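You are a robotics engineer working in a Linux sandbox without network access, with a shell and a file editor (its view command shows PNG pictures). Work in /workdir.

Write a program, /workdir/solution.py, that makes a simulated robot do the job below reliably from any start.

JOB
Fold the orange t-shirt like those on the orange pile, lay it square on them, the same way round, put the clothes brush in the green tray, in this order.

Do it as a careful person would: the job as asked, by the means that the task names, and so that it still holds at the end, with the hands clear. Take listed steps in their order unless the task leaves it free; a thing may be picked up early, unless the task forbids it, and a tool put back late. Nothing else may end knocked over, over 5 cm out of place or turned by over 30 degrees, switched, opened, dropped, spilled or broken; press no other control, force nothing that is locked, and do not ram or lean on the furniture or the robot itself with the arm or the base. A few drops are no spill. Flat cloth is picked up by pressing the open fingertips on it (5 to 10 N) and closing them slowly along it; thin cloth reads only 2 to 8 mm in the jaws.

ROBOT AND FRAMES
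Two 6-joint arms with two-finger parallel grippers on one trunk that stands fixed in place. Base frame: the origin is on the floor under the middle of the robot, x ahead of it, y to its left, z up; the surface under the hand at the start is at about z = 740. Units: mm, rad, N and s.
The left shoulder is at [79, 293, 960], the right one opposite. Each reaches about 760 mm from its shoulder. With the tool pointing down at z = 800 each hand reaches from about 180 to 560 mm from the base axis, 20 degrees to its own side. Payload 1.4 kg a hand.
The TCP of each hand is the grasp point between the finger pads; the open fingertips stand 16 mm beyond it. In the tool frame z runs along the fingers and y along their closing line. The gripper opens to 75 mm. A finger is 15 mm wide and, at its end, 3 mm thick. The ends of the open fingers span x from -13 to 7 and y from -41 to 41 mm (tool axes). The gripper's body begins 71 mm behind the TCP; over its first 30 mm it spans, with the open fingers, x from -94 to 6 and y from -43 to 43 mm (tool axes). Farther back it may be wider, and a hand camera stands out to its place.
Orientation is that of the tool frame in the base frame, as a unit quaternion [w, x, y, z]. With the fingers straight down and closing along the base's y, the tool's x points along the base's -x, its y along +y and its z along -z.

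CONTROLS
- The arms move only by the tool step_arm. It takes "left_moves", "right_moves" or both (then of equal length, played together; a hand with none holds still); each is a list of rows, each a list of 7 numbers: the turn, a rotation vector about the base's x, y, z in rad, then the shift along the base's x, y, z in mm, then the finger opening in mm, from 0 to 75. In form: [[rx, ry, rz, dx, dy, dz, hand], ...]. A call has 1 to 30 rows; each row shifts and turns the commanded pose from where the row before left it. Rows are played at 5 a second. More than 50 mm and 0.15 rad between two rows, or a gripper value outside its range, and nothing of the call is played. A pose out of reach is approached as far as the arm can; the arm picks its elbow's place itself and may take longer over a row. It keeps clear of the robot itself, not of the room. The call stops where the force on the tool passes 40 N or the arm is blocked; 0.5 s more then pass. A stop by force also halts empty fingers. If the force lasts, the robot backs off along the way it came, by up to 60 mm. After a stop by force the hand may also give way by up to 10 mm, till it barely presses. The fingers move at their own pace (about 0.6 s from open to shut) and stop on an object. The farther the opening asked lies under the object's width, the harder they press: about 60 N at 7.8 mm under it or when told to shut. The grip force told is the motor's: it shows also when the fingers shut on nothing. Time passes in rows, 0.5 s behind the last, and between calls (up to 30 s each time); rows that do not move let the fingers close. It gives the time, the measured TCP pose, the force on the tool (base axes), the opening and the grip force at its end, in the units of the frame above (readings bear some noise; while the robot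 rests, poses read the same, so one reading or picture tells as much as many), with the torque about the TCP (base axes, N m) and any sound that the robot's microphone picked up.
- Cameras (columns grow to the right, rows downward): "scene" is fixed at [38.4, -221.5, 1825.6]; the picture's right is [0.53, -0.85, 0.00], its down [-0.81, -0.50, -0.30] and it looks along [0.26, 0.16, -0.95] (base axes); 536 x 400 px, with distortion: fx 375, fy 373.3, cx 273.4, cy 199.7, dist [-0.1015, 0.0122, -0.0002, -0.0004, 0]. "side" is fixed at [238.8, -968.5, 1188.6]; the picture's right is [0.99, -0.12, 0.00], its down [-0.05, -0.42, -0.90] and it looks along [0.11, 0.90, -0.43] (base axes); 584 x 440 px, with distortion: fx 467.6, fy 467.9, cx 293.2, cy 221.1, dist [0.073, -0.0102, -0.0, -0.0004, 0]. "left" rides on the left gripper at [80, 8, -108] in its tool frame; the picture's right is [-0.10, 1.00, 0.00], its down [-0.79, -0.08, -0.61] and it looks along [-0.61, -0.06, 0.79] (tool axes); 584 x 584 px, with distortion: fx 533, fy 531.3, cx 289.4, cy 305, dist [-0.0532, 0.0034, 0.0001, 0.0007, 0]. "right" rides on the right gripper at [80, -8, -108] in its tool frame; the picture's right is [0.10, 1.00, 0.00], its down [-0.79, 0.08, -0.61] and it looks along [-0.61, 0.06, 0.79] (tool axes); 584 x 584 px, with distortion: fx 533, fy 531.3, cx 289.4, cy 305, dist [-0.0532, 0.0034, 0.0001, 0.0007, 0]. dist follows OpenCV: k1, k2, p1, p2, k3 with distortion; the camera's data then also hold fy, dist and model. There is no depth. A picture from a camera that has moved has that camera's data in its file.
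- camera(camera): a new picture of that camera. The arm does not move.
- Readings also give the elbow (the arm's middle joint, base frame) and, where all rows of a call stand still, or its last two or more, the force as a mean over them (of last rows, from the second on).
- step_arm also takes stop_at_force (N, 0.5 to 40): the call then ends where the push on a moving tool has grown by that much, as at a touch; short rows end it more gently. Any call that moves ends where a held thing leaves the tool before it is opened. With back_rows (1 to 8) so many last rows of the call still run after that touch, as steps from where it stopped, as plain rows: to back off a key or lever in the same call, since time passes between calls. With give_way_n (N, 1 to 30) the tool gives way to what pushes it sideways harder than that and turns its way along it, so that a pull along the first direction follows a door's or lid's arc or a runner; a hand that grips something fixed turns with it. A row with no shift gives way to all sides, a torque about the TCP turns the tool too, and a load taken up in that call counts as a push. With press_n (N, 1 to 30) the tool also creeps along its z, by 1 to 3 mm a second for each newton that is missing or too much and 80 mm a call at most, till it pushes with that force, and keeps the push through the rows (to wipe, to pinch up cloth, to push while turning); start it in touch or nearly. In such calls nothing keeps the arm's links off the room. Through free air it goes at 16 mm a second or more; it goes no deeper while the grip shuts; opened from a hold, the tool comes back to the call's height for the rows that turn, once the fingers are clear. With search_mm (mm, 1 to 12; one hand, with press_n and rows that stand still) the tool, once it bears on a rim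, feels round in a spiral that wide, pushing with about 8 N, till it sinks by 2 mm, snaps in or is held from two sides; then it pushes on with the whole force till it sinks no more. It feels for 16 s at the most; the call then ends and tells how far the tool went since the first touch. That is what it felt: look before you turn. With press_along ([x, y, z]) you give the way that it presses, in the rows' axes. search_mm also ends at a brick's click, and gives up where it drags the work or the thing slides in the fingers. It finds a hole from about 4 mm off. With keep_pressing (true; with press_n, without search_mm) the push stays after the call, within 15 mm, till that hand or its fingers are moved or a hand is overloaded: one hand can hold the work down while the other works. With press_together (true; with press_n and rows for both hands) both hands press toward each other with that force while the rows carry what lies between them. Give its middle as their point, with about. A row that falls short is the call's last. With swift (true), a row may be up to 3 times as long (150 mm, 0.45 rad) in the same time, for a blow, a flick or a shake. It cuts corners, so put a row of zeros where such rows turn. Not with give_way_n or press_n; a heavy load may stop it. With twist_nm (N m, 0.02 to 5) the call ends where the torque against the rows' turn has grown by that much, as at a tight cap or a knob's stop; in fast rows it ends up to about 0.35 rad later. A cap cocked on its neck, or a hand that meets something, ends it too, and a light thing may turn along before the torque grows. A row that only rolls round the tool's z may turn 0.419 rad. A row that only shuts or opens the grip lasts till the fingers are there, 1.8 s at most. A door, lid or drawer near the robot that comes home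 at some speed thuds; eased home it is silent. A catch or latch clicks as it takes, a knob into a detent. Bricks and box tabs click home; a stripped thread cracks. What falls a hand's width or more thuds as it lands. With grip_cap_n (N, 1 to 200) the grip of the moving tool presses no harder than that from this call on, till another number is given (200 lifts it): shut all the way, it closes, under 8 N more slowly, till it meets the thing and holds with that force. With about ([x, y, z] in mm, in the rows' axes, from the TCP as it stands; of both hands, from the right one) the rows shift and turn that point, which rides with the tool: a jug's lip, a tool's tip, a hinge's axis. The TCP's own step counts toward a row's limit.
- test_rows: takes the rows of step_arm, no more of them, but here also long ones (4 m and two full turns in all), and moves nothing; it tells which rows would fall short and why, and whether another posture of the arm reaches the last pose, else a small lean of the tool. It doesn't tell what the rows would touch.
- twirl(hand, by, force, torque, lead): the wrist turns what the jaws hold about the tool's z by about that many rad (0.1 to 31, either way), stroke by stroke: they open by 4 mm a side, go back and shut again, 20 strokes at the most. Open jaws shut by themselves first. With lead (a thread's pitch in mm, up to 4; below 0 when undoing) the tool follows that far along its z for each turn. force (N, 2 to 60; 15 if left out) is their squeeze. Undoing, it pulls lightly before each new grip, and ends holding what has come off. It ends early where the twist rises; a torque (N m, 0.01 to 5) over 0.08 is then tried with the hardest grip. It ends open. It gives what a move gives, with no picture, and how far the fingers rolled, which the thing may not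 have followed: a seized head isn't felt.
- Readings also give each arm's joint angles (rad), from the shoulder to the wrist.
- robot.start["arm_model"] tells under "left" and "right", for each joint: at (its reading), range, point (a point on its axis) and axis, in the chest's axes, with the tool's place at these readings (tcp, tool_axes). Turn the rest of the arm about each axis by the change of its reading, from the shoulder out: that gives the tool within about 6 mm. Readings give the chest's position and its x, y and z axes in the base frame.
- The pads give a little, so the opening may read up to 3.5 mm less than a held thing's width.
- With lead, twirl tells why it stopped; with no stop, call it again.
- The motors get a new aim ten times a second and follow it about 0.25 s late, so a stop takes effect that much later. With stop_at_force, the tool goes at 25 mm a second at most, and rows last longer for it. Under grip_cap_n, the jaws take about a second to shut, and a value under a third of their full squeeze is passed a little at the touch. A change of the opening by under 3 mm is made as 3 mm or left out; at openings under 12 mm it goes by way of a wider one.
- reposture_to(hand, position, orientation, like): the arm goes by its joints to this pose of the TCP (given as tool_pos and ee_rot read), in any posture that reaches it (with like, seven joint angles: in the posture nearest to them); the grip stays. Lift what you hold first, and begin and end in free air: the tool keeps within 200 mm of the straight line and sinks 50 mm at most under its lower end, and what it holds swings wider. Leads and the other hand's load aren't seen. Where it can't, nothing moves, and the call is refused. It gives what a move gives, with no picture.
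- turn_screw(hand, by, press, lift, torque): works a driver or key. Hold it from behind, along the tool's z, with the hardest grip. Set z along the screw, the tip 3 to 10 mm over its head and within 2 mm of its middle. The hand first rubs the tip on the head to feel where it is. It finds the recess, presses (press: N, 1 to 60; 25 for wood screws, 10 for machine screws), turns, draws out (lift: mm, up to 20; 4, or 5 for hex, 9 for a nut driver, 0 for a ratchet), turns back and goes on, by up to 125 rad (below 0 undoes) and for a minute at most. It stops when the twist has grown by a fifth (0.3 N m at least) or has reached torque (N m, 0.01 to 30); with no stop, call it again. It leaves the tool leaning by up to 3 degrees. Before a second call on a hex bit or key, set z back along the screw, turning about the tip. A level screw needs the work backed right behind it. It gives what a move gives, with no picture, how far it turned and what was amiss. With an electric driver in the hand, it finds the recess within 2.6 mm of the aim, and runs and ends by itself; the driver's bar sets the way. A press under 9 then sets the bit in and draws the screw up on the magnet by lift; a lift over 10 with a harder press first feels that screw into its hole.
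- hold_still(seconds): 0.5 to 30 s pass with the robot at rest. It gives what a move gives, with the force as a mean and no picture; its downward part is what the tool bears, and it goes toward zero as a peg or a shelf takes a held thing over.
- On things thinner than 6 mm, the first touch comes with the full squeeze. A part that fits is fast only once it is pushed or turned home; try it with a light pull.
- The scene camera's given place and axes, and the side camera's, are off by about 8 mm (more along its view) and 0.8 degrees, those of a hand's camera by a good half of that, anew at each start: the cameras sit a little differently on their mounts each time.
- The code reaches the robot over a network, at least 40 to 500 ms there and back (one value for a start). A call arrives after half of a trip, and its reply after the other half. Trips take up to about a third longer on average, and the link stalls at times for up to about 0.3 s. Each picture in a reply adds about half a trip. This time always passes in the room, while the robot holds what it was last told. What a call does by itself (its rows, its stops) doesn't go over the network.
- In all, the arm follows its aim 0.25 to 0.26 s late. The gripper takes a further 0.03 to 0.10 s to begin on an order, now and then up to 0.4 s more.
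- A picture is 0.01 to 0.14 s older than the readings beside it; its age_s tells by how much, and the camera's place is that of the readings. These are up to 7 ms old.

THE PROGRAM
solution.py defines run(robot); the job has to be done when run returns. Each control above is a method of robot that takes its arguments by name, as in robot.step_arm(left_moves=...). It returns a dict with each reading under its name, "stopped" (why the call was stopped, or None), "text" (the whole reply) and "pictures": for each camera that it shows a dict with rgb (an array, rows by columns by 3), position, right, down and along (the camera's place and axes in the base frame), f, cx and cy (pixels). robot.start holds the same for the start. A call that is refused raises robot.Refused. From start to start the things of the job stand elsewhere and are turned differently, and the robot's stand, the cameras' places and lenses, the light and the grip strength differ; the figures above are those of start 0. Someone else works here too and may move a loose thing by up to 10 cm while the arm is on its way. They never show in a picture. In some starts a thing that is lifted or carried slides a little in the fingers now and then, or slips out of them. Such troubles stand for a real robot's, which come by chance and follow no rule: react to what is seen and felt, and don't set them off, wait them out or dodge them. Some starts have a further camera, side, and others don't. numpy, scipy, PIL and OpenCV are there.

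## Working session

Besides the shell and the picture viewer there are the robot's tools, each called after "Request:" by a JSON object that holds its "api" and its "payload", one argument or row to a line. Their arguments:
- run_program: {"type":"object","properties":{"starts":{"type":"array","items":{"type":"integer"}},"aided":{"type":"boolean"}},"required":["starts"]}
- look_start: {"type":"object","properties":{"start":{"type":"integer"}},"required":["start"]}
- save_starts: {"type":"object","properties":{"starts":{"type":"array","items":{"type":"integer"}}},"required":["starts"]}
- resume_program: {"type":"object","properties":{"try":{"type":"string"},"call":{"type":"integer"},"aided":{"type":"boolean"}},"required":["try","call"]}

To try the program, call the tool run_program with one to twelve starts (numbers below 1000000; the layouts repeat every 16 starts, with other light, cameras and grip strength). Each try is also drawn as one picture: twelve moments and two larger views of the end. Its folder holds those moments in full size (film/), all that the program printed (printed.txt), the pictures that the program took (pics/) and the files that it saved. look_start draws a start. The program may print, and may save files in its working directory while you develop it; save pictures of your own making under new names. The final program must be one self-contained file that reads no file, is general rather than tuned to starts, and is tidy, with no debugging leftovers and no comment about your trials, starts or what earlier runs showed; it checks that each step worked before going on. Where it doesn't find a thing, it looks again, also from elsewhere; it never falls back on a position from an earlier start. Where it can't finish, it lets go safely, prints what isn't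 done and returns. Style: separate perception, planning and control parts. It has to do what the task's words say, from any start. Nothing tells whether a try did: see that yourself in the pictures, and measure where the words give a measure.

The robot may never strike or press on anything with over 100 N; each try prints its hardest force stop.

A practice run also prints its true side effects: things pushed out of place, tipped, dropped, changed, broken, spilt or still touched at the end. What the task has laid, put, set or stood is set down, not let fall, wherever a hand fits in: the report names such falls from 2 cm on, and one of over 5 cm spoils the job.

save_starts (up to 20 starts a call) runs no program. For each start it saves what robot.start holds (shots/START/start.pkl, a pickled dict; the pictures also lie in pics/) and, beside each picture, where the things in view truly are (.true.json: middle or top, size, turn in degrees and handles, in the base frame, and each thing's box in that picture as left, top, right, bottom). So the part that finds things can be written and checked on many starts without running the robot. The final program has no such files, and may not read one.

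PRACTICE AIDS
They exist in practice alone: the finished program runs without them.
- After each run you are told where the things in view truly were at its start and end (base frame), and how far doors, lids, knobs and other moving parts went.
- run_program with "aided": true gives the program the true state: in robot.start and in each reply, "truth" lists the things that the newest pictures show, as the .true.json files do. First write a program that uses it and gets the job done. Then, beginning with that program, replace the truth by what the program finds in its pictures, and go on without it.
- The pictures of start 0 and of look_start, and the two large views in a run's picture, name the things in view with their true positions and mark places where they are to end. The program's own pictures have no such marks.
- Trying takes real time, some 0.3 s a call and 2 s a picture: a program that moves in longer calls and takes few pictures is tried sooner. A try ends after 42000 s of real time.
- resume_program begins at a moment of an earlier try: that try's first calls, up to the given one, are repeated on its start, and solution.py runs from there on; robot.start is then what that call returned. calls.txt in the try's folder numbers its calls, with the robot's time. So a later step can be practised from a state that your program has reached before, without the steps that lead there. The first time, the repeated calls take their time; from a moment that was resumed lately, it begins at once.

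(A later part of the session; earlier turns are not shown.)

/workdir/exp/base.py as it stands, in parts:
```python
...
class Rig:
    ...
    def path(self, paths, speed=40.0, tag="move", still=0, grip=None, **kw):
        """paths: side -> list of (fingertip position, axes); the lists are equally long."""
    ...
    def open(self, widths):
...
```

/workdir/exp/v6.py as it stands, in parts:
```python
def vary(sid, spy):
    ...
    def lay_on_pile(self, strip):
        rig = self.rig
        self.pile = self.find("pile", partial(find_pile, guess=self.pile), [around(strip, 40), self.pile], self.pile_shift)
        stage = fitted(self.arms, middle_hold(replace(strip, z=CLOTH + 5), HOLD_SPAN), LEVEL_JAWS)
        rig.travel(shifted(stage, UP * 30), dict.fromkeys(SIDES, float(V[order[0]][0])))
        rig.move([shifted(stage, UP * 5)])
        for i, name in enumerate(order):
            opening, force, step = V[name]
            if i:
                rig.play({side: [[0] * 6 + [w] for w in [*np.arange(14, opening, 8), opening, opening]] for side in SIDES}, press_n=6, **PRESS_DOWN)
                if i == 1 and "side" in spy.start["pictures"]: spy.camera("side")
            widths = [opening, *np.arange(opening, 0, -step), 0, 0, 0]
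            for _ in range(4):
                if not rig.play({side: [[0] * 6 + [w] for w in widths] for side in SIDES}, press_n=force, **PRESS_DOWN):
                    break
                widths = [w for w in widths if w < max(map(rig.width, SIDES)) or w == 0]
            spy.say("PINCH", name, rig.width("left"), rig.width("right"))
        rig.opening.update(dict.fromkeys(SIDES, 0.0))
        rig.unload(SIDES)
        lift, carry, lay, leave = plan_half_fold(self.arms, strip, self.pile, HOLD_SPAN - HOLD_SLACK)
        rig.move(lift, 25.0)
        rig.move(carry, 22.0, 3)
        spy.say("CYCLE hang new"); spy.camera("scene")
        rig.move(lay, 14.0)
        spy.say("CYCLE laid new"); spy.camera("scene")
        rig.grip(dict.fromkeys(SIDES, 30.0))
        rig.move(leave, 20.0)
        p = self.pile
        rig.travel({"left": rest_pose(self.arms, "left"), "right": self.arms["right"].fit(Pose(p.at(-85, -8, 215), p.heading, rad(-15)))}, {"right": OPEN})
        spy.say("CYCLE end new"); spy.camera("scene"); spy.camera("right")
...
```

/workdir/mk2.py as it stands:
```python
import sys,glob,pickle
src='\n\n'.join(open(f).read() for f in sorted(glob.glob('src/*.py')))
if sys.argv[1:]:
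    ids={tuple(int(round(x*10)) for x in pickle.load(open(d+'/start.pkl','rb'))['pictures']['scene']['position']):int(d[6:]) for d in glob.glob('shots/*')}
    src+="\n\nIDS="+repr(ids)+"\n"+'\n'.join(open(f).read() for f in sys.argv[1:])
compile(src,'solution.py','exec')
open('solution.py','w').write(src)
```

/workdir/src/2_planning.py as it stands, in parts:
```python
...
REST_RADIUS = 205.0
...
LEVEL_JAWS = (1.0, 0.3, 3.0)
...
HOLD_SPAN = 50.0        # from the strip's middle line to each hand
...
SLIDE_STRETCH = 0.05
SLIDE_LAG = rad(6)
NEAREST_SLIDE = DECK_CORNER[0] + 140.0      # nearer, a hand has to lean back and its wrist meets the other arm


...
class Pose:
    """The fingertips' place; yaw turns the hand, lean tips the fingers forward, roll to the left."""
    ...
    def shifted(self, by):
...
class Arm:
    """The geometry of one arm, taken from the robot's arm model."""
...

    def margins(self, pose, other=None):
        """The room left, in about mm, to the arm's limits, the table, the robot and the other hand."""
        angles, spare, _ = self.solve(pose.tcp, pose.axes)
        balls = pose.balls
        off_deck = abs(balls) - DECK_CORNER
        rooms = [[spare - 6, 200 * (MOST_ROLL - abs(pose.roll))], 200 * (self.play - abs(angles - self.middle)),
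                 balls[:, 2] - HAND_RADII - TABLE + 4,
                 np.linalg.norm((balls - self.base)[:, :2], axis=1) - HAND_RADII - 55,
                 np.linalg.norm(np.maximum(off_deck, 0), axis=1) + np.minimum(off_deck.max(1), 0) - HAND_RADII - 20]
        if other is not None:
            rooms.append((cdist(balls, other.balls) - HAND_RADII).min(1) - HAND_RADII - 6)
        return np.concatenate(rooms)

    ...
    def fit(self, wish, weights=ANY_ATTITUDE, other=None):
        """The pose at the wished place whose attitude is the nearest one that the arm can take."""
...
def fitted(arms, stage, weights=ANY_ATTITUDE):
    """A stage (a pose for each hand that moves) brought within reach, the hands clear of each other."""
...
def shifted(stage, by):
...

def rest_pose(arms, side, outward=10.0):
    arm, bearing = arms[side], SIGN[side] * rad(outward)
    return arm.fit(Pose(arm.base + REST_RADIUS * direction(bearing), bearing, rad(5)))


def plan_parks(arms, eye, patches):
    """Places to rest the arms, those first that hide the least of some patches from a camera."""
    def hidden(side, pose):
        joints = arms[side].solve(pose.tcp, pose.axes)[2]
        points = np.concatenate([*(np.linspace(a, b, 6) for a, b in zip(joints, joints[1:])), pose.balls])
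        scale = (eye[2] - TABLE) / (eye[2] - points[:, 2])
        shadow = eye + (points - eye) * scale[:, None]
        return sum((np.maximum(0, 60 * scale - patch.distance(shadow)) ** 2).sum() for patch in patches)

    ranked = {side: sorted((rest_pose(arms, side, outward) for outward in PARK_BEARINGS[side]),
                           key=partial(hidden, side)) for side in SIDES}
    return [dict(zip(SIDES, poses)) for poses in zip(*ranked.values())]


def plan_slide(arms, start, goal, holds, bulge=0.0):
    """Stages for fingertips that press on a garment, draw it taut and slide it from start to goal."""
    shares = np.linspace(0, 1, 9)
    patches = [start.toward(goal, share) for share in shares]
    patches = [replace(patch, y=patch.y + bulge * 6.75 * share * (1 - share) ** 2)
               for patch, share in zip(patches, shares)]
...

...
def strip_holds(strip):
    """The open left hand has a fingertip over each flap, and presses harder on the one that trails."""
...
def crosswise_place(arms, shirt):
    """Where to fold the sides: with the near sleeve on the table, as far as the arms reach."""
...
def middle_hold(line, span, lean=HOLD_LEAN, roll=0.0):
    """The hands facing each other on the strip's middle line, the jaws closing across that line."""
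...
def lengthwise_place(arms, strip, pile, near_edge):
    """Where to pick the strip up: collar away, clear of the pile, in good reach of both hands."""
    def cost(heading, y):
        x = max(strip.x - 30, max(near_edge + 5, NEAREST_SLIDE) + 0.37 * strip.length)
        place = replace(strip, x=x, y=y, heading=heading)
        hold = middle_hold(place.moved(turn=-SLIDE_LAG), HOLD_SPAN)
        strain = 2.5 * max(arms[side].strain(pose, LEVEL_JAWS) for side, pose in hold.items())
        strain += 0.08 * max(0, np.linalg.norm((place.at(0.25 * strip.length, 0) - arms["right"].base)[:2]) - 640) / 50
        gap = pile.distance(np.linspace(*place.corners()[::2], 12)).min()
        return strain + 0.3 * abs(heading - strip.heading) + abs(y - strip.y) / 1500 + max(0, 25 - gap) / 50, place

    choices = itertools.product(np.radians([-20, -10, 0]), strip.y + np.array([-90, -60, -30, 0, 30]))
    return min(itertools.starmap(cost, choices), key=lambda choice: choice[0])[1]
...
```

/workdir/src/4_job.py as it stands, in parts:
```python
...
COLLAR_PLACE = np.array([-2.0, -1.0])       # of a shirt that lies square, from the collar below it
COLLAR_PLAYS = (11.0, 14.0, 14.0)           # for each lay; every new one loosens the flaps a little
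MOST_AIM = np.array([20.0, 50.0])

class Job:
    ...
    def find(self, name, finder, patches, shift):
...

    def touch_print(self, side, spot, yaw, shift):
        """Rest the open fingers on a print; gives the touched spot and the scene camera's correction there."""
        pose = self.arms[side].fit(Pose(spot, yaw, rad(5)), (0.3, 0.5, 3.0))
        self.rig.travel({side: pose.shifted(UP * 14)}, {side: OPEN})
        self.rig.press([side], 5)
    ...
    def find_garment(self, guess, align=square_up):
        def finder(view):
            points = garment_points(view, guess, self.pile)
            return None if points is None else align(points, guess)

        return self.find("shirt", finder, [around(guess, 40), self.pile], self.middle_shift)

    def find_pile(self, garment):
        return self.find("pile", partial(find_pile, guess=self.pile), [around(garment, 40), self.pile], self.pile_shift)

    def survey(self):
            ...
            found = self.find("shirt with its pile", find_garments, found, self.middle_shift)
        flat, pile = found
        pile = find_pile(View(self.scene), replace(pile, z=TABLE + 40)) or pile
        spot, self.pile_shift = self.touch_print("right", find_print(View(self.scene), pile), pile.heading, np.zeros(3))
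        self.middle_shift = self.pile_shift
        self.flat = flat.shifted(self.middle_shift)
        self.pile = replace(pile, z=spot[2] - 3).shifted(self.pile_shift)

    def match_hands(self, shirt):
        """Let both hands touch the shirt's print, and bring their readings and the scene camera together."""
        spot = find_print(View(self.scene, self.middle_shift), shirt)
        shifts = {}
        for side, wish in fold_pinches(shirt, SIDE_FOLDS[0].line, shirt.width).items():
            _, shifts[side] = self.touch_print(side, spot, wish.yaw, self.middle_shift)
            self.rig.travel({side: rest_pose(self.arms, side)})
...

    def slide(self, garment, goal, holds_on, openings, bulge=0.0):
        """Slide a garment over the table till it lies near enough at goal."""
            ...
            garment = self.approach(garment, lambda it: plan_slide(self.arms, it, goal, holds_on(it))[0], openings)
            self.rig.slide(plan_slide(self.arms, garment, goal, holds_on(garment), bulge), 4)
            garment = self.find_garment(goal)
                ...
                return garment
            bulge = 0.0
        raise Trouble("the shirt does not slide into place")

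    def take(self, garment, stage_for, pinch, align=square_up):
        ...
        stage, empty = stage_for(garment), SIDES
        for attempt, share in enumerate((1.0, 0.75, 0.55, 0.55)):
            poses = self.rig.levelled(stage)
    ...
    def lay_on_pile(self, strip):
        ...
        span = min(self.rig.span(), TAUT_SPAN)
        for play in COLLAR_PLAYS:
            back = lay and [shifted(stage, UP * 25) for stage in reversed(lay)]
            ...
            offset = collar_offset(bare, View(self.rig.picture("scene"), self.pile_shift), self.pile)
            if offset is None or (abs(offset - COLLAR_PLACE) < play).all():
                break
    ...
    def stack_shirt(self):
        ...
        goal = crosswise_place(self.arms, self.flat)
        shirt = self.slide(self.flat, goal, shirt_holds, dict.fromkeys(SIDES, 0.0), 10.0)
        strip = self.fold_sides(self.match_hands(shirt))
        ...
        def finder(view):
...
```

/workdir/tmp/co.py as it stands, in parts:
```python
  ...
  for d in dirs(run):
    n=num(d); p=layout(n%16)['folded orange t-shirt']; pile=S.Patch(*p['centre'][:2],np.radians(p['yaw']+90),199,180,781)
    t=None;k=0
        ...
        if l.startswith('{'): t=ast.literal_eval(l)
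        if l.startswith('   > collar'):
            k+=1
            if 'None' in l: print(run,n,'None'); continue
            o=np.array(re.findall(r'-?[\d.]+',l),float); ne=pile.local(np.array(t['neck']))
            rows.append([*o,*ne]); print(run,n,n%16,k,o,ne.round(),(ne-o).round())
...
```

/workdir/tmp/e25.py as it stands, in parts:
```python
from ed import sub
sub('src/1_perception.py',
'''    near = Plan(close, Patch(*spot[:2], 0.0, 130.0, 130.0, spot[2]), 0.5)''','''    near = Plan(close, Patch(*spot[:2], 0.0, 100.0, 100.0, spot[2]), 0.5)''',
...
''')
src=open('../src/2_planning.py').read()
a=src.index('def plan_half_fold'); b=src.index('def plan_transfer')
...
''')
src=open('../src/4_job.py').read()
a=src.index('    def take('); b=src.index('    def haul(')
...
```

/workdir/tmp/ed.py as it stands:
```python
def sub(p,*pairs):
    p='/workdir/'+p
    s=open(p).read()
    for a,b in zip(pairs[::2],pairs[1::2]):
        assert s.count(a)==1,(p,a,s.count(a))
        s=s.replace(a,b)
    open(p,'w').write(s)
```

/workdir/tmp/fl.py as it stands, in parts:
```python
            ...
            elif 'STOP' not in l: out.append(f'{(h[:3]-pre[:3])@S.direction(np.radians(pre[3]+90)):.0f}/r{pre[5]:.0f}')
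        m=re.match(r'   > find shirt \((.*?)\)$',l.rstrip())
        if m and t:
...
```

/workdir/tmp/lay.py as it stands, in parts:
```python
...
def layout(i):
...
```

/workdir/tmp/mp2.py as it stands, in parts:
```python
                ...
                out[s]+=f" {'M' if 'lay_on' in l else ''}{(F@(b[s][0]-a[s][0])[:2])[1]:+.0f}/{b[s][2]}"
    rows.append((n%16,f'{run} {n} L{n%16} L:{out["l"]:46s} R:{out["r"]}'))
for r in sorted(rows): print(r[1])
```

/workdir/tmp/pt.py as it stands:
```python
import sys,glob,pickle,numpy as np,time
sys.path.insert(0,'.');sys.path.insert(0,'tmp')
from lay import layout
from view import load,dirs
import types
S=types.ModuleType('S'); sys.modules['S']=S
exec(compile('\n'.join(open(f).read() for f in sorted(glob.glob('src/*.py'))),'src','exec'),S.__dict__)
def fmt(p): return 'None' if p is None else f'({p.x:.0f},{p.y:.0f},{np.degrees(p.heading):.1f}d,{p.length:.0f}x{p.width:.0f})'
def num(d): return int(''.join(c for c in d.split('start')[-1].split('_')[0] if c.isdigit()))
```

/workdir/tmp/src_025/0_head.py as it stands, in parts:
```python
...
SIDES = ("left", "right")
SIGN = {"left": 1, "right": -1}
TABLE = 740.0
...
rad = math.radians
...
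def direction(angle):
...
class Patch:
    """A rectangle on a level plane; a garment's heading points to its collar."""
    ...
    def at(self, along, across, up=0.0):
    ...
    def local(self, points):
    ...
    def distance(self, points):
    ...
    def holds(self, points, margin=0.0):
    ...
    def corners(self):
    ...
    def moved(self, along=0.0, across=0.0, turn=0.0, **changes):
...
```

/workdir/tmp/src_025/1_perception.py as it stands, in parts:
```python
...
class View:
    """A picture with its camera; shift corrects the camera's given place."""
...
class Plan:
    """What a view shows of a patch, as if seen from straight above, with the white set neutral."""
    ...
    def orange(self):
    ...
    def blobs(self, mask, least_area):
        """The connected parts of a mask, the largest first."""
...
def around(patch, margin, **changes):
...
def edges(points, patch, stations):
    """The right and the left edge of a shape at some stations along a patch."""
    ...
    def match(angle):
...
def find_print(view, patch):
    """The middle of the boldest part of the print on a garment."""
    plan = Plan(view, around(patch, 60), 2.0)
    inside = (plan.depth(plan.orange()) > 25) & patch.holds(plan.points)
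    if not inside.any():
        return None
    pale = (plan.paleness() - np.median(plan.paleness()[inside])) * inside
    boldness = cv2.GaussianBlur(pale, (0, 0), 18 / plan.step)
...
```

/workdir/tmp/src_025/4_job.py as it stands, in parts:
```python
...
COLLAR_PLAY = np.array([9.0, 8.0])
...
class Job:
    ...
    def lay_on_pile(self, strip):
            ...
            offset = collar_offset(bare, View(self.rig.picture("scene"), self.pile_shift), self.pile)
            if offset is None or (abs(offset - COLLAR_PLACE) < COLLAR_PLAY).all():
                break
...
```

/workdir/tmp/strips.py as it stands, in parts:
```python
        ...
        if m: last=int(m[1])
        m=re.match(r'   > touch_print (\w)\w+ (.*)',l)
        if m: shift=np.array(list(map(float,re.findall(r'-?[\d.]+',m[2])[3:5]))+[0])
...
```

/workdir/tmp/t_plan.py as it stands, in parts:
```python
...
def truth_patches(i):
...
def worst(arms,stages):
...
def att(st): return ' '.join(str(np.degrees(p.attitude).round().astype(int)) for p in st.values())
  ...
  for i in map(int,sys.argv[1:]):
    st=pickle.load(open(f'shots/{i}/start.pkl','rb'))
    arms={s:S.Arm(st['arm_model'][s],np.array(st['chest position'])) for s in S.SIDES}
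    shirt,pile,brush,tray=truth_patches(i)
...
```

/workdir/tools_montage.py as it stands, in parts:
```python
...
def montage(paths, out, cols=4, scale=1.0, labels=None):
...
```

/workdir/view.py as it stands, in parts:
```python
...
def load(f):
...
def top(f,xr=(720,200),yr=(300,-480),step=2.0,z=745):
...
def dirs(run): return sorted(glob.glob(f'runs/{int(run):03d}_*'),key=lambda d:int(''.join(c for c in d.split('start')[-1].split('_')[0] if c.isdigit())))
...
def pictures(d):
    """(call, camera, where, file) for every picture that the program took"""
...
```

```bash
cd /workdir && cp -r src tmp/src_027 && cd tmp && python3 - <<'E'
from ed import sub
sub('src/2_planning.py',
'''def rest_pose(arms, side, outward=10.0):
    arm, bearing = arms[side], SIGN[side] * rad(outward)
    return arm.fit(Pose(arm.base + REST_RADIUS * direction(bearing), bearing, rad(5)))
''','''def rest_pose(arms, side, outward=10.0, radius=REST_RADIUS):
    arm, bearing = arms[side], SIGN[side] * rad(outward)
    return arm.fit(Pose(arm.base + radius * direction(bearing), bearing, rad(5)))
''',
'''    return [dict(zip(SIDES, poses)) for poses in zip(*ranked.values())]
''','''    elbow_aside = (rest_pose(arms, "left", 35), rest_pose(arms, "right", -70, 400.0))
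    return [dict(zip(SIDES, poses)) for poses in (*zip(*ranked.values()), elbow_aside)]
''',
'''def plan_slide(arms, start, goal, holds, bulge=0.0):
    """Stages for fingertips that press on a garment, draw it taut and slide it from start to goal."""
    shares = np.linspace(0, 1, 9)
''','''def plan_slide(arms, start, goal, holds):
    """Stages for fingertips that press on a garment, draw it taut and slide it from start to goal.

    It goes to the right only late, when its end has swung past the pile.
    """
    shares, bulge = np.linspace(0, 1, 9), max(10.0, (start.y - goal.y) / 3)
''',
'''        x = max(strip.x - 30, max(near_edge + 5, NEAREST_SLIDE) + 0.37 * strip.length)
        place = replace(strip, x=x, y=y, heading=heading)
        hold = middle_hold(place.moved(turn=-SLIDE_LAG), HOLD_SPAN)
        strain = 2.5 * max(arms[side].strain(pose, LEVEL_JAWS) for side, pose in hold.items())
        strain += 0.08 * max(0, np.linalg.norm((place.at(0.25 * strip.length, 0) - arms["right"].base)[:2]) - 640) / 50
''','''        x = max(strip.x - 30, max(near_edge - 10, NEAREST_SLIDE) + 0.37 * strip.length)
        place = replace(strip, x=x, y=y, heading=heading)
        hold = middle_hold(place.moved(turn=-SLIDE_LAG), HOLD_SPAN)
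        strain = 2.5 * max(arms[side].strain(pose, LEVEL_JAWS) for side, pose in hold.items())
        strain += sum(max(0, arms[side].reach(pose.tip) - STIFF_REACH) ** 2 for side, pose in hold.items()) / 200 ** 2
''',
'''strip.y + np.array([-90, -60, -30, 0, 30]))''','''strip.y + np.array([-120, -90, -60, -30, 0, 30]))''',
'''max(0, 25 - gap) / 50, place''','''max(0, 45 - gap) / 50, place''',
'''SLIDE_LAG = rad(6)
''','''SLIDE_LAG = rad(6)
STIFF_REACH = 460.0     # farther out, an arm gives way when it presses
''',
'''    def margins(self, pose, other=None):''','''    def reach(self, point):
        return math.dist(point[:2], self.base[:2])

    def margins(self, pose, other=None):''')
sub('src/4_job.py',
'''COLLAR_PLAYS = (11.0, 14.0, 14.0)           # for each lay; every new one loosens the flaps a little
''','''COLLAR_PLAY = 15.0
MOST_LAYS = 3                               # every new one loosens the flaps a little
''',
'''        for play in COLLAR_PLAYS:''','''        for _ in range(MOST_LAYS):''',
'''(abs(offset - COLLAR_PLACE) < play).all()''','''(abs(offset - COLLAR_PLACE) < COLLAR_PLAY).all()''',
'''        return self.find("pile", partial(find_pile, guess=self.pile), [around(garment, 40), self.pile], self.pile_shift)
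''','''        def finder(view):
            pile = find_pile(view, self.pile)
            whole = pile and pile.length > 0.43 * self.flat.length and pile.width > 0.5 * self.flat.width
            return pile if whole else None

        return self.find("pile", finder, [around(garment, 40), around(self.pile, 20)], self.pile_shift)
''',
'''        flat, pile = found
        pile = find_pile(View(self.scene), replace(pile, z=TABLE + 40)) or pile
        spot, self.pile_shift = self.touch_print("right", find_print(View(self.scene), pile), pile.heading, np.zeros(3))
        self.middle_shift = self.pile_shift
        self.flat = flat.shifted(self.middle_shift)
''','''        self.flat, self.pile = found[0], replace(found[1], z=TABLE + 40)
        pile = self.find_pile(self.flat)
        spot, self.pile_shift = self.touch_print("right", pile, pile.heading, self.pile_shift)
        self.middle_shift = self.pile_shift
        self.flat = self.flat.shifted(self.middle_shift)
''',
'''    def touch_print(self, side, spot, yaw, shift):
        """Rest the open fingers on a print; gives the touched spot and the scene camera's correction there."""
        pose = self.arms[side].fit(Pose(spot, yaw, rad(5)), (0.3, 0.5, 3.0))
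''','''    def touch_print(self, side, garment, yaw, shift):
        """Rest the open fingers on a garment's print; gives that spot and the scene camera's correction there."""
        pose = self.arms[side].fit(Pose(find_print(View(self.scene, shift), garment), yaw, rad(5)), (0.3, 0.5, 3.0))
''',
'''        spot = find_print(View(self.scene, self.middle_shift), shirt)
        shifts = {}''','''        shifts = {}''',
'''self.touch_print(side, spot, wish.yaw, self.middle_shift)''','''self.touch_print(side, shirt, wish.yaw, self.middle_shift)''',
'''    def slide(self, garment, goal, holds_on, openings, bulge=0.0):''','''    def slide(self, garment, goal, holds_on, openings):''',
'''holds_on(garment), bulge), 4)''','''holds_on(garment)), 4)''',
'''            bulge = 0.0
''','',
'''dict.fromkeys(SIDES, 0.0), 10.0)''','''dict.fromkeys(SIDES, 0.0))''',
'''enumerate((1.0, 0.75, 0.55, 0.55))''','''enumerate((1.0, 1.0, 0.8, 0.55))''')
sub('src/1_perception.py',
'''    """The middle of the boldest part of the print on a garment."""''','''    """The middle of the boldest part of the print on a garment, or the garment's if it is hidden."""''',
'''    if not inside.any():
        return None
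    pale''','''    if not inside.any():
        return patch.centre
    pale''')
E
cd .. && cat > tmp/lw.py <<'E'
from t_plan import *
for i in map(int,sys.argv[1:]):
    st=pickle.load(open(f'shots/{i}/start.pkl','rb'))
    arms={s:S.Arm(st['arm_model'][s],np.array(st['chest position'])) for s in S.SIDES}
    shirt,pile,brush,tray=truth_patches(i); pile=S.replace(pile,z=771,length=186,width=167)
    cw=S.crosswise_place(arms,shirt); strip=S.replace(cw.moved(across=-25),width=152)
    near=shirt.x-shirt.length/2-8
    lw=S.lengthwise_place(arms,strip,pile,near)
    hold=S.middle_hold(lw.moved(turn=-S.SLIDE_LAG),50); f=S.fitted(arms,hold,S.LEVEL_JAWS)
    sl=S.plan_slide(arms,strip,lw,S.strip_holds(strip))
    gaps=[]
    for s in sl:
        a,b=s['left'].tip,s['right'].tip; h=np.arctan2(*(b-a)[[1,0]]); c=a+S.direction(h)*0.37*381*1.03
        p=S.Patch(c[0],c[1],h-0.1*(len(gaps)>0),381,152); C=p.corners()
        gaps.append(min(S.replace(pile,length=199,width=180).distance(np.linspace(C[i],C[j],30)).min() for i,j in((0,2),(2,3))))
    print(i,'strip',fmt(strip),'->',fmt(lw),att(f),'reach',[round(arms[s].reach(p.tip)) for s,p in hold.items()],'slide end',att(sl[-1]),worst(arms,sl),'gaps',round(min(gaps)),round(gaps[-1]))
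E
python3 tmp/lw.py 0 1 2 3 4 5 6 7 8 9 10 11 12 13 14 15
```

```text
0 strip (467,20,-90.0d,381x152) -> (437,20,-20.0d,381x152) [-116   34    0] [64 34  0] reach [462, 449] slide end [-20   3  -2] [64 17 -2] 8 gaps 40 129
1 strip (457,70,-90.0d,381x152) -> (459,40,-20.0d,381x152) [-116   34    0] [64 34  0] reach [473, 479] slide end [-20  10  -2] [67 23 -4] 8 gaps 33 93
2 strip (452,70,-90.0d,381x152) -> (436,70,-20.0d,381x152) [-116   34    0] [64 34  0] reach [439, 481] slide end [-20   3  -2] [69 23 -3] 8 gaps 39 111
3 strip (507,170,-90.0d,381x152) -> (509,80,-20.0d,381x152) [-116   32    0] [64 34  0] reach [502, 543] slide end [-20  10  -2] [71 39 -9] 8 gaps 2 24
4 strip (507,-30,-90.0d,381x152) -> (509,0,-10.0d,381x152) [-106   34    0] [74 34  0] reach [527, 503] slide end [-10  10  -2] [63 32 -6] 8 gaps 38 161
5 strip (467,20,-90.0d,381x152) -> (437,20,-20.0d,381x152) [-116   34    0] [64 34  0] reach [463, 449] slide end [-20   3  -2] [64 17 -2] 8 gaps 48 124
6 strip (507,70,-90.0d,381x152) -> (509,40,-10.0d,381x152) [-106   34    0] [74 34  0] reach [509, 524] slide end [-10  10  -2] [69 37 -8] 8 gaps 44 121
7 strip (407,170,-90.0d,381x152) -> (436,80,-20.0d,381x152) [-116   34    0] [64 34  0] reach [435, 488] slide end [-20   3  -2] [77 24 -5] 8 gaps 16 50
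8 strip (432,20,-90.0d,381x152) -> (436,20,-20.0d,381x152) [-116   34    0] [64 34  0] reach [462, 448] slide end [-20   3  -2] [65 17 -2] 8 gaps 56 153
9 strip (507,120,-90.0d,381x152) -> (509,30,-10.0d,381x152) [-106   34    0] [74 34  0] reach [513, 519] slide end [-10  10  -2] [72 35 -9] 8 gaps 21 57
10 strip (472,20,-90.0d,381x152) -> (459,20,-20.0d,381x152) [-116   34    0] [64 34  0] reach [482, 467] slide end [-20  10  -2] [64 21 -3] 8 gaps 52 118
11 strip (457,120,-90.0d,381x152) -> (459,60,-20.0d,381x152) [-116   34    0] [64 34  0] reach [464, 492] slide end [-20  10  -2] [71 26 -5] 8 gaps 28 73
12 strip (472,20,-90.0d,381x152) -> (459,20,-20.0d,381x152) [-116   34    0] [64 34  0] reach [482, 467] slide end [-20  10  -2] [64 21 -3] 8 gaps 54 114
13 strip (422,120,-90.0d,381x152) -> (436,60,-20.0d,381x152) [-116   34    0] [64 34  0] reach [443, 474] slide end [-20   3  -2] [73 22 -3] 8 gaps 29 73
14 strip (417,120,-90.0d,381x152) -> (436,60,-20.0d,381x152) [-116   34    0] [64 34  0] reach [443, 474] slide end [-20   3  -2] [73 22 -3] 8 gaps 28 84
15 strip (482,-30,-90.0d,381x152) -> (452,0,-20.0d,381x152) [-116   34    0] [64 34  0] reach [486, 449] slide end [-20  10  -2] [60 17 -2] 8 gaps 47 150
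```

```bash
cd /workdir && cd tmp && python3 - <<'E'
from ed import sub
sub('src/2_planning.py',
'''        hold = middle_hold(place.moved(turn=-SLIDE_LAG), HOLD_SPAN)
''','''        likely = place.moved(turn=-SLIDE_LAG)
        hold = middle_hold(likely, HOLD_SPAN)
''',
'''np.linspace(*place.corners()[::2], 12)''','''np.linspace(*likely.corners()[::2], 12)''',
'''max(0, 45 - gap) / 50, place''','''max(0, 60 - gap) / 50, place''',
'''max(10.0, (start.y - goal.y) / 3)''','''max(10.0, 0.4 * (start.y - goal.y))''',
'''[-120, -90, -60, -30, 0, 30]''','''[-90, -60, -30, 0, 30]''')
E
cd .. && python3 tmp/lw.py 3 7 9 11 13 14 6 4; python3 mk2.py exp/dbg.py
```

```text
3 strip (507,170,-90.0d,381x152) -> (509,110,-20.0d,381x152) [-116   34    0] [64 34  0] reach [493, 562] slide end [-20  10  -2] [ 71  42 -11] 8 gaps 18 50
7 strip (407,170,-90.0d,381x152) -> (436,80,-20.0d,381x152) [-116   34    0] [64 34  0] reach [435, 488] slide end [-20   3  -2] [77 24 -5] 8 gaps 19 50
9 strip (507,120,-90.0d,381x152) -> (509,30,-10.0d,381x152) [-106   34    0] [74 34  0] reach [513, 519] slide end [-10  10  -2] [72 35 -9] 8 gaps 26 57
11 strip (457,120,-90.0d,381x152) -> (459,60,-20.0d,381x152) [-116   34    0] [64 34  0] reach [464, 492] slide end [-20  10  -2] [71 26 -5] 8 gaps 30 73
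13 strip (422,120,-90.0d,381x152) -> (436,60,-20.0d,381x152) [-116   34    0] [64 34  0] reach [443, 474] slide end [-20   3  -2] [73 22 -3] 8 gaps 32 73
14 strip (417,120,-90.0d,381x152) -> (436,60,-20.0d,381x152) [-116   34    0] [64 34  0] reach [443, 474] slide end [-20   3  -2] [73 22 -3] 8 gaps 32 84
6 strip (507,70,-90.0d,381x152) -> (509,40,-10.0d,381x152) [-106   34    0] [74 34  0] reach [509, 524] slide end [-10  10  -2] [69 37 -8] 8 gaps 44 121
4 strip (507,-30,-90.0d,381x152) -> (509,0,-10.0d,381x152) [-106   34    0] [74 34  0] reach [527, 503] slide end [-10  10  -2] [63 32 -6] 8 gaps 38 161
```

```bash
cd /workdir && cat view.py | head -60; ls runs/027_start119/film runs/027_start119/pics | head -70
```

```text
"""view.py RUN [idx=-1] [cols] : top-down rectified scene pictures of every start of a run"""
import sys,glob,json,numpy as np,cv2
from PIL import Image
from tools_montage import montage
def load(f):
    p=json.load(open(f[:-4]+'.json')); p={k:(np.array(v) if isinstance(v,list) else v) for k,v in p.items()}
    p['rgb']=np.array(Image.open(f).convert('RGB')); return p
def proj(p,P):
    d=P-p['position']; x=d@p['right']/(d@p['along']); y=d@p['down']/(d@p['along'])
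    k1,k2,p1,p2,k3=p['dist']; r2=x*x+y*y; s=1+k1*r2+k2*r2*r2+k3*r2**3
    return np.stack([p['f']*(x*s+2*p1*x*y+p2*(r2+2*x*x))+p['cx'],p['fy']*(y*s+p1*(r2+2*y*y)+2*p2*x*y)+p['cy']],-1)
def top(f,xr=(720,200),yr=(300,-480),step=2.0,z=745):
    p=load(f)
    X,Y=np.meshgrid(np.arange(xr[0],xr[1],-step),np.arange(yr[0],yr[1],-step),indexing='ij')
    uv=proj(p,np.stack([X,Y,X*0+z],-1)).astype(np.float32)
    im=cv2.remap(p['rgb'],uv[...,0],uv[...,1],cv2.INTER_CUBIC)
    for x in range(0,1000,100):
        for y in range(-700,700,100):
            r,c=int((xr[0]-x)/step),int((yr[0]-y)/step)
            if 0<=r<im.shape[0] and 0<=c<im.shape[1]: cv2.circle(im,(c,r),2 if (y==0 and x==500) else 1,(0,0,255),-1)
    return im
def dirs(run): return sorted(glob.glob(f'runs/{int(run):03d}_*'),key=lambda d:int(''.join(c for c in d.split('start')[-1].split('_')[0] if c.isdigit())))
if __name__=='__main__':
    idx=[int(i) for i in (sys.argv[2] if len(sys.argv)>2 else '-1').split(',')]
    ims=[];lab=[]
    for d in dirs(sys.argv[1]):
        fs=sorted(glob.glob(d+'/pics/*scene.png'))
        for i in idx:
            if -len(fs)<=i<len(fs): ims.append(top(fs[i]));lab.append(d[9:]+' '+fs[i].split('/')[-1][:3])
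    montage(ims,'tmp/a.png',int(sys.argv[3]) if len(sys.argv)>3 else 4,1,lab)
def pictures(d):
    """(call, camera, where, file) for every picture that the program took"""
    import re
    calls=re.findall(r'^\[(\d+)\] camera (\w+) (.*)$',open(d+'/log.txt').read(),re.M)
    fs=[f for f in sorted(glob.glob(d+'/pics/*.png')) if '/000_' not in f]
    return [(int(k),c,w,f) for (k,c,w),f in zip(calls,fs[len(fs)-len(calls):] if len(fs)>len(calls) else fs)]
runs/027_start119/film:
00_0s.png
01_15s.png
02_41s.png
03_70s.png
04_106s.png
05_122s.png
06_152s.png
07_175s.png
08_212s.png
09_241s.png
10_289s.png
11_302s.png

runs/027_start119/pics:
000_left.json
000_left.png
000_right.json
000_right.png
000_scene.json
000_scene.png
000_side.json
000_side.png
002_scene.json
002_scene.png
003_scene.json
003_scene.png
012_right.json
012_right.png
016_scene.json
016_scene.png
026_scene.json
026_scene.png
032_left.json
032_left.png
040_right.json
040_right.png
046_scene.json
046_scene.png
058_scene.json
058_scene.png
059_scene.json
059_scene.png
062_scene.json
062_scene.png
074_scene.json
074_scene.png
076_scene.json
076_scene.png
084_scene.json
084_scene.png
085_scene.json
085_scene.png
087_scene.json
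087_scene.png
097_scene.json
097_scene.png
100_scene.json
100_scene.png
105_scene.json
105_scene.png
107_right.json
107_right.png
109_scene.json
109_scene.png
111_left.json
111_left.png
113_left.json
113_left.png
126_scene.json
```

```bash
cd /workdir && python3 - <<'E'
import sys; sys.path.insert(0,'.')
from view import *
d='runs/027_start119/pics/'
ims=[top(d+f'{k:03d}_scene.png',(700,220),(300,-330),1.1,z) for k,z in ((84,742),(97,795),(100,795))]
ims.append(cv2.resize(load(d+'107_right.png')['rgb'],(436,436)))
montage(ims,'tmp/a.png',2,1,['84','97','100','107'])
E
```

```text
(no output)
```

View /workdir/tmp/a.png

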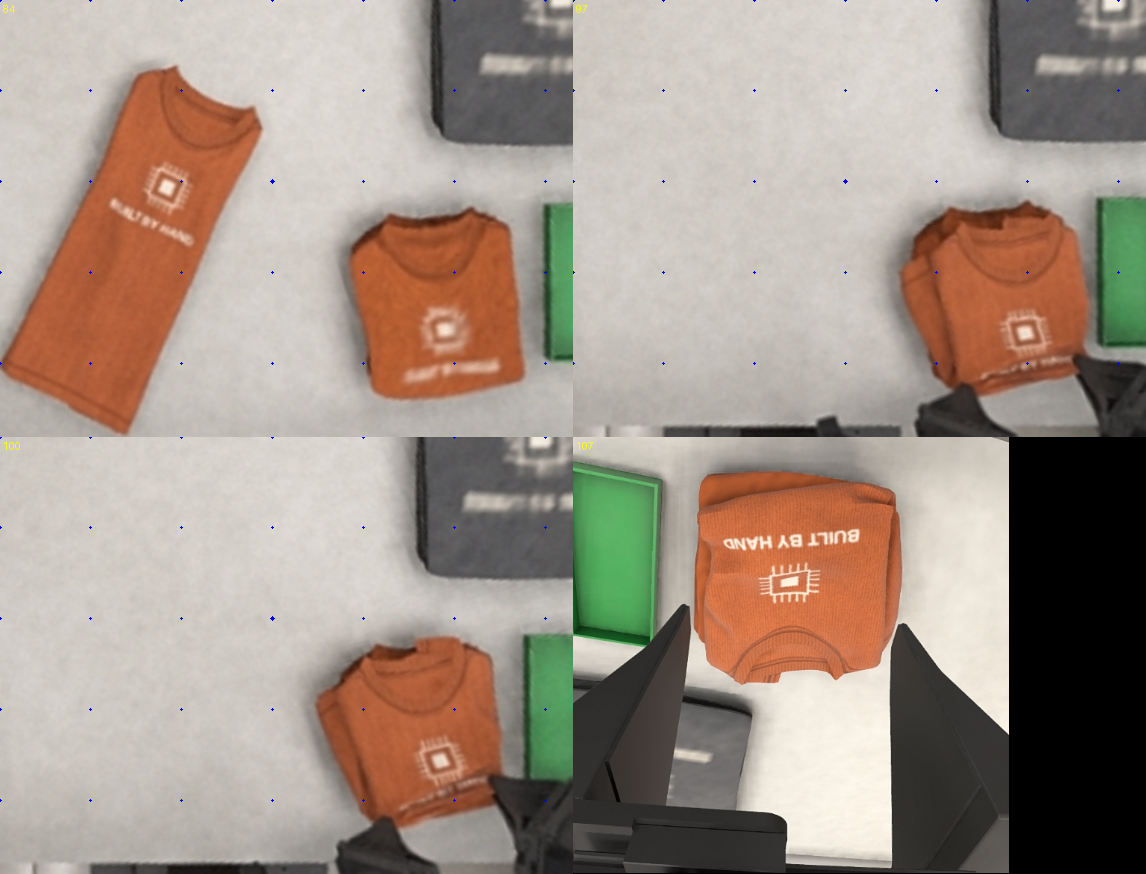

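```bash
cd /workdir && cat > tmp/hov.py <<'E'
"""hov.py RUN: hands hovering over the strip, in the strip's frame at tip height"""
import re,cv2,os
from pt import *
from view import pictures
from tools_montage import montage
ims=[];lab=[]
for run in sys.argv[1].split(','):
 for d in dirs(run):
    n=num(d)
    if sys.argv[2:] and str(n) not in sys.argv[2].split(','): continue
    L=open(d+'/log.txt').read().split('\n'); P={k:f for k,c,w,f in pictures(d)}; shifts=[]; strip=None; z=None
    for l in L:
        m=re.match(r'   > touch_print (\w)\w+ (.*)',l)
        if m: shifts.append(np.array(list(map(float,re.findall(r'-?[\d.]+',m[2])[3:5]))+[0]))
        m=re.match(r'   > find shirt \((.*?)\)$',l.rstrip())
        if m:
            x,y,_,h,a,b=map(float,re.findall(r'-?[\d.]+',m[1])); strip=S.Patch(x,y,np.radians(h),a,b)
        m=re.match(r'\[(\d+)\] camera scene disturbed<approach<take<lay',l)
        if m:
            v=S.View(load(P[int(m[1])]),(shifts[1]+shifts[2])/2)
            pl=S.Plan(v,S.replace(strip,length=200,width=240,z=775),0.7)
            im=(np.clip(np.dstack([pl.red,pl.green,pl.blue])[::-1,::-1],0,1)**0.7*240).astype(np.uint8).copy()
            for a in(-39,39):
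                for b in(-50,50): cv2.drawMarker(im,(int((120-b)/0.7),int((100-a)/0.7)),(0,255,255),cv2.MARKER_CROSS,9,1)
            ims.append(im); lab.append(f'{run} {n} L{n%16}'); break
montage(ims,'tmp/a.png',int(os.environ.get('C',4)),1,lab)
E
python3 tmp/hov.py 027
```

```text
(no output)
```

View /workdir/tmp/a.png

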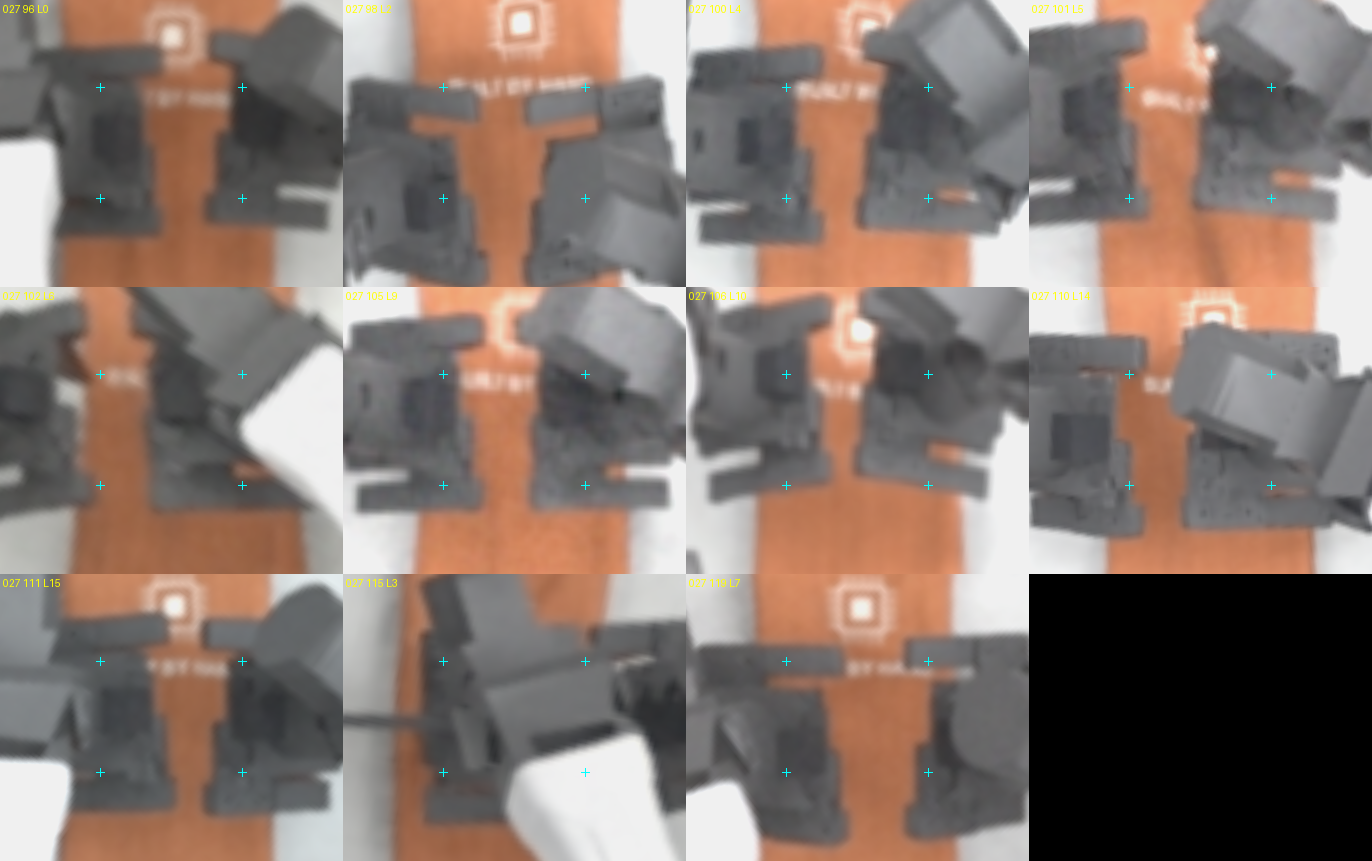

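```bash
cd /workdir && cat > tmp/ov.py <<'E'
import re,ast,cv2,os
from pt import *
from view import pictures
from tools_montage import montage
ims=[];lab=[];rows=[]
def lit(view,pile,z,share):
    plan=S.Plan(view,S.around(pile,70,z=z),1.5)
    o=plan.orange(); top=np.median(plan.red[o&S.around(pile,-40).holds(plan.points)])
    m=S.ndimage.binary_opening(o&(plan.red>share*top),iterations=2)
    m=S.ndimage.binary_fill_holes(S.ndimage.binary_closing(m,iterations=4))
    bl=plan.blobs(m,8000)
    if not bl: return plan,m,np.array([np.nan]*2)
    r,l=S.edges(plan.points[bl[0]],pile,np.linspace(20,70,11))
    return plan,bl[0],np.array([np.nanmax(l),np.nanmin(r)])
for run in sys.argv[1].split(','):
 for d in dirs(run):
    n=num(d); p=layout(n%16)['folded orange t-shirt']; tp=S.Patch(*p['centre'][:2],np.radians(p['yaw']+90),199,180,781)
    L=open(d+'/log.txt').read().split('\n'); P={k:f for k,c,w,f in pictures(d)}; shifts=[]; pile=None; k=0
    for i,l in enumerate(L):
        m=re.match(r'   > touch_print (\w)\w+ (.*)',l)
        if m: shifts.append(np.array(list(map(float,re.findall(r'-?[\d.]+',m[2])[3:5]))+[0]))
        m=re.match(r'\[(\d+)\] camera scene',l)
        if m: last=int(m[1])
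        if l.startswith('{'): t=ast.literal_eval(l)
        m=re.match(r'   > find pile \((.*?)\)$',l.rstrip())
        if m:
            x,y,z,h,a,b=map(float,re.findall(r'-?[\d.]+',m[1])); pile=S.Patch(x,y,np.radians(h),a,b,z); bare=last
        if l.startswith('   > collar') and 'None' not in l:
            k+=1; o=np.array(re.findall(r'-?[\d.]+',l),float)
            sh=shifts[0]+(shifts[1]+shifts[2])/2-shifts[2]
            v=S.View(load(P[last]),sh); vb=S.View(load(P[bare]),sh)
            pl,mk,e=lit(v,pile,pile.z+10,float(os.environ.get('H',.8))); _,_,eb=lit(vb,pile,pile.z,float(os.environ.get('H',.8)))
            c=tp.local(np.array(t['corners'])); far=np.sort(c[c[:,0]>0,1])[::-1]
            if len(far)<2: continue
            rows.append([*e,*eb,*far[[0,-1]],o[1],v.position[1]-pile.y])
            print(run,n,k,'seen',e.round(),'bare',eb.round(),'true',far.round(),'err',(e-far[[0,-1]]).round(),'collar',o[1],'cam',round(v.position[1]-pile.y))
            im=(np.clip(np.dstack([pl.red,pl.green,pl.blue]),0,1)*240).astype(np.uint8).copy(); im[mk&~S.ndimage.binary_erosion(mk)]=(0,255,255)
            ims.append(im[::-1,::-1].copy()); lab.append(f'{n}.{k}')
r=np.array(rows); e=r[:,:2]-r[:,4:6]; print(np.nanmean(e,0),np.nanstd(e,0),'bare',r[:,2:4].mean(0),r[:,2:4].std(0))
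e=r[:,:2]-r[:,2:4]-r[:,4:6]; print(np.nanmean(e,0),np.nanstd(e,0))
montage(ims,'tmp/a.png',9,1,lab)
E
python3 tmp/ov.py 025,027
```

```text
025 81 1 seen [  96. -102.] bare [ 90. -81.] true [ 93. -89.] err [  3. -13.] collar -9.0 cam 282
025 81 2 seen [102. -90.] bare [ 90. -81.] true [ 98. -80.] err [  4. -10.] collar 9.0 cam 282
025 81 3 seen [ 95. -98.] bare [ 90. -81.] true [ 91. -83.] err [  4. -14.] collar -6.0 cam 282
025 82 1 seen [ 99. -98.] bare [ 96. -81.] true [ 95. -92.] err [ 4. -6.] collar -15.0 cam 487
025 82 2 seen [113. -84.] bare [ 96. -81.] true [107. -80.] err [ 5. -4.] collar 3.0 cam 487
025 83 1 seen [102. -82.] bare [ 92. -84.] true [ 94. -77.] err [ 8. -6.] collar 13.5 cam 121
025 83 2 seen [105. -90.] bare [ 92. -84.] true [ 99. -85.] err [ 6. -5.] collar 1.5 cam 121
025 84 1 seen [  75. -111.] bare [ 95. -82.] true [ 70. -87.] err [  5. -24.] collar -39.0 cam 422
025 84 2 seen [  84. -111.] bare [ 95. -82.] true [ 73. -82.] err [ 11. -29.] collar -33.0 cam 422
025 84 3 seen [  84. -108.] bare [ 95. -82.] true [ 69. -84.] err [ 15. -24.] collar -34.5 cam 422
025 84 4 seen [  84. -111.] bare [ 95. -82.] true [ 74. -87.] err [ 10. -24.] collar -28.5 cam 422
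025 85 1 seen [ 96. -89.] bare [ 95. -83.] true [ 97. -87.] err [-1. -2.] collar 7.5 cam 375
025 85 2 seen [101. -96.] bare [ 95. -83.] true [ 97. -94.] err [ 3. -2.] collar 0.0 cam 375
025 86 1 seen [114. -98.] bare [ 92. -87.] true [  79. -103.] err [35.  5.] collar 7.5 cam 37
025 86 2 seen [ 111. -100.] bare [ 92. -87.] true [  83. -105.] err [28.  4.] collar 9.0 cam 37
025 86 3 seen [ 111. -110.] bare [ 92. -87.] true [ 104. -115.] err [7. 5.] collar -4.5 cam 37
025 87 1 seen [105. -81.] bare [ 95. -81.] true [ 96. -68.] err [  9. -13.] collar 7.5 cam 685
025 87 2 seen [ 99. -87.] bare [ 95. -81.] true [103. -71.] err [ -4. -16.] collar 7.5 cam 685
025 87 3 seen [ 93. -95.] bare [ 95. -81.] true [ 92. -82.] err [  1. -13.] collar -1.5 cam 685
025 93 1 seen [ 86. -90.] bare [ 93. -83.] true [ 85. -82.] err [ 1. -8.] collar 0.0 cam 238
025 94 1 seen [ 86. -92.] bare [ 92. -84.] true [ 88. -86.] err [-3. -5.] collar -12.0 cam 92
025 94 2 seen [ 95. -90.] bare [ 92. -84.] true [ 88. -93.] err [6. 3.] collar -3.0 cam 92
025 95 1 seen [  96. -101.] bare [ 93. -83.] true [ 95. -71.] err [  1. -30.] collar -12.0 cam 364
025 95 2 seen [108. -93.] bare [ 93. -83.] true [101. -95.] err [7. 2.] collar 6.0 cam 364
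025 99 1 seen [102. -75.] bare [ 92. -81.] true [ 93. -70.] err [ 9. -5.] collar 10.5 cam 400
025 99 2 seen [102. -76.] bare [ 92. -81.] true [105. -80.] err [-3.  4.] collar 3.0 cam 400
025 103 1 seen [104. -83.] bare [ 92. -84.] true [ 98. -76.] err [ 5. -7.] collar 4.5 cam 101
027 96 1 seen [104. -85.] bare [ 90. -82.] true [103. -87.] err [0. 2.] collar 3.0 cam 444
027 98 1 seen [ 96. -84.] bare [ 92. -86.] true [ 91. -80.] err [ 5. -4.] collar 7.5 cam 145
027 100 1 seen [ 93. -86.] bare [ 89. -86.] true [ 86. -85.] err [ 7. -0.] collar -9.0 cam 243
027 101 1 seen [116. -99.] bare [ 92. -83.] true [  92. -102.] err [24.  3.] collar 7.5 cam 288
027 101 2 seen [ 106. -101.] bare [ 92. -83.] true [  79. -105.] err [27.  4.] collar 6.0 cam 288
027 102 1 seen [117. -80.] bare [ 92. -84.] true [111. -65.] err [  6. -15.] collar 28.5 cam 13
027 102 2 seen [108. -82.] bare [ 92. -84.] true [ 99. -84.] err [9. 1.] collar 7.5 cam 13
027 105 1 seen [ 89. -86.] bare [ 91. -81.] true [ 90. -80.] err [-2. -5.] collar -4.5 cam 264
027 106 1 seen [107. -78.] bare [ 93. -81.] true [105. -68.] err [  1. -10.] collar 16.5 cam 427
027 106 2 seen [ 91. -81.] bare [ 93. -81.] true [ 86. -83.] err [6. 2.] collar -7.5 cam 427
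027 110 1 seen [ 84. -90.] bare [ 92. -87.] true [ 78. -88.] err [ 6. -2.] collar -6.0 cam 140
027 111 1 seen [ 99. -86.] bare [ 93. -80.] true [ 97. -84.] err [ 2. -1.] collar -6.0 cam 430
027 115 1 seen [135. -74.] bare [ 95. -80.] true [130. -42.] err [  5. -31.] collar 54.0 cam 602
027 115 2 seen [ 99. -78.] bare [ 95. -80.] true [ 99. -77.] err [-0. -1.] collar 9.0 cam 602
027 119 1 seen [107. -92.] bare [ 92. -81.] true [101. -88.] err [ 6. -3.] collar -21.0 cam 344
027 119 2 seen [113. -78.] bare [ 92. -81.] true [111. -47.] err [  1. -31.] collar 9.0 cam 344
[ 6.51488648 -7.55749468] [ 8.12521656 10.53620731] bare [ 92.47674419 -82.56976744] [1.73859569 2.01904132]
[-85.96185771  75.01227276] [ 8.53382159 11.40979146]
```

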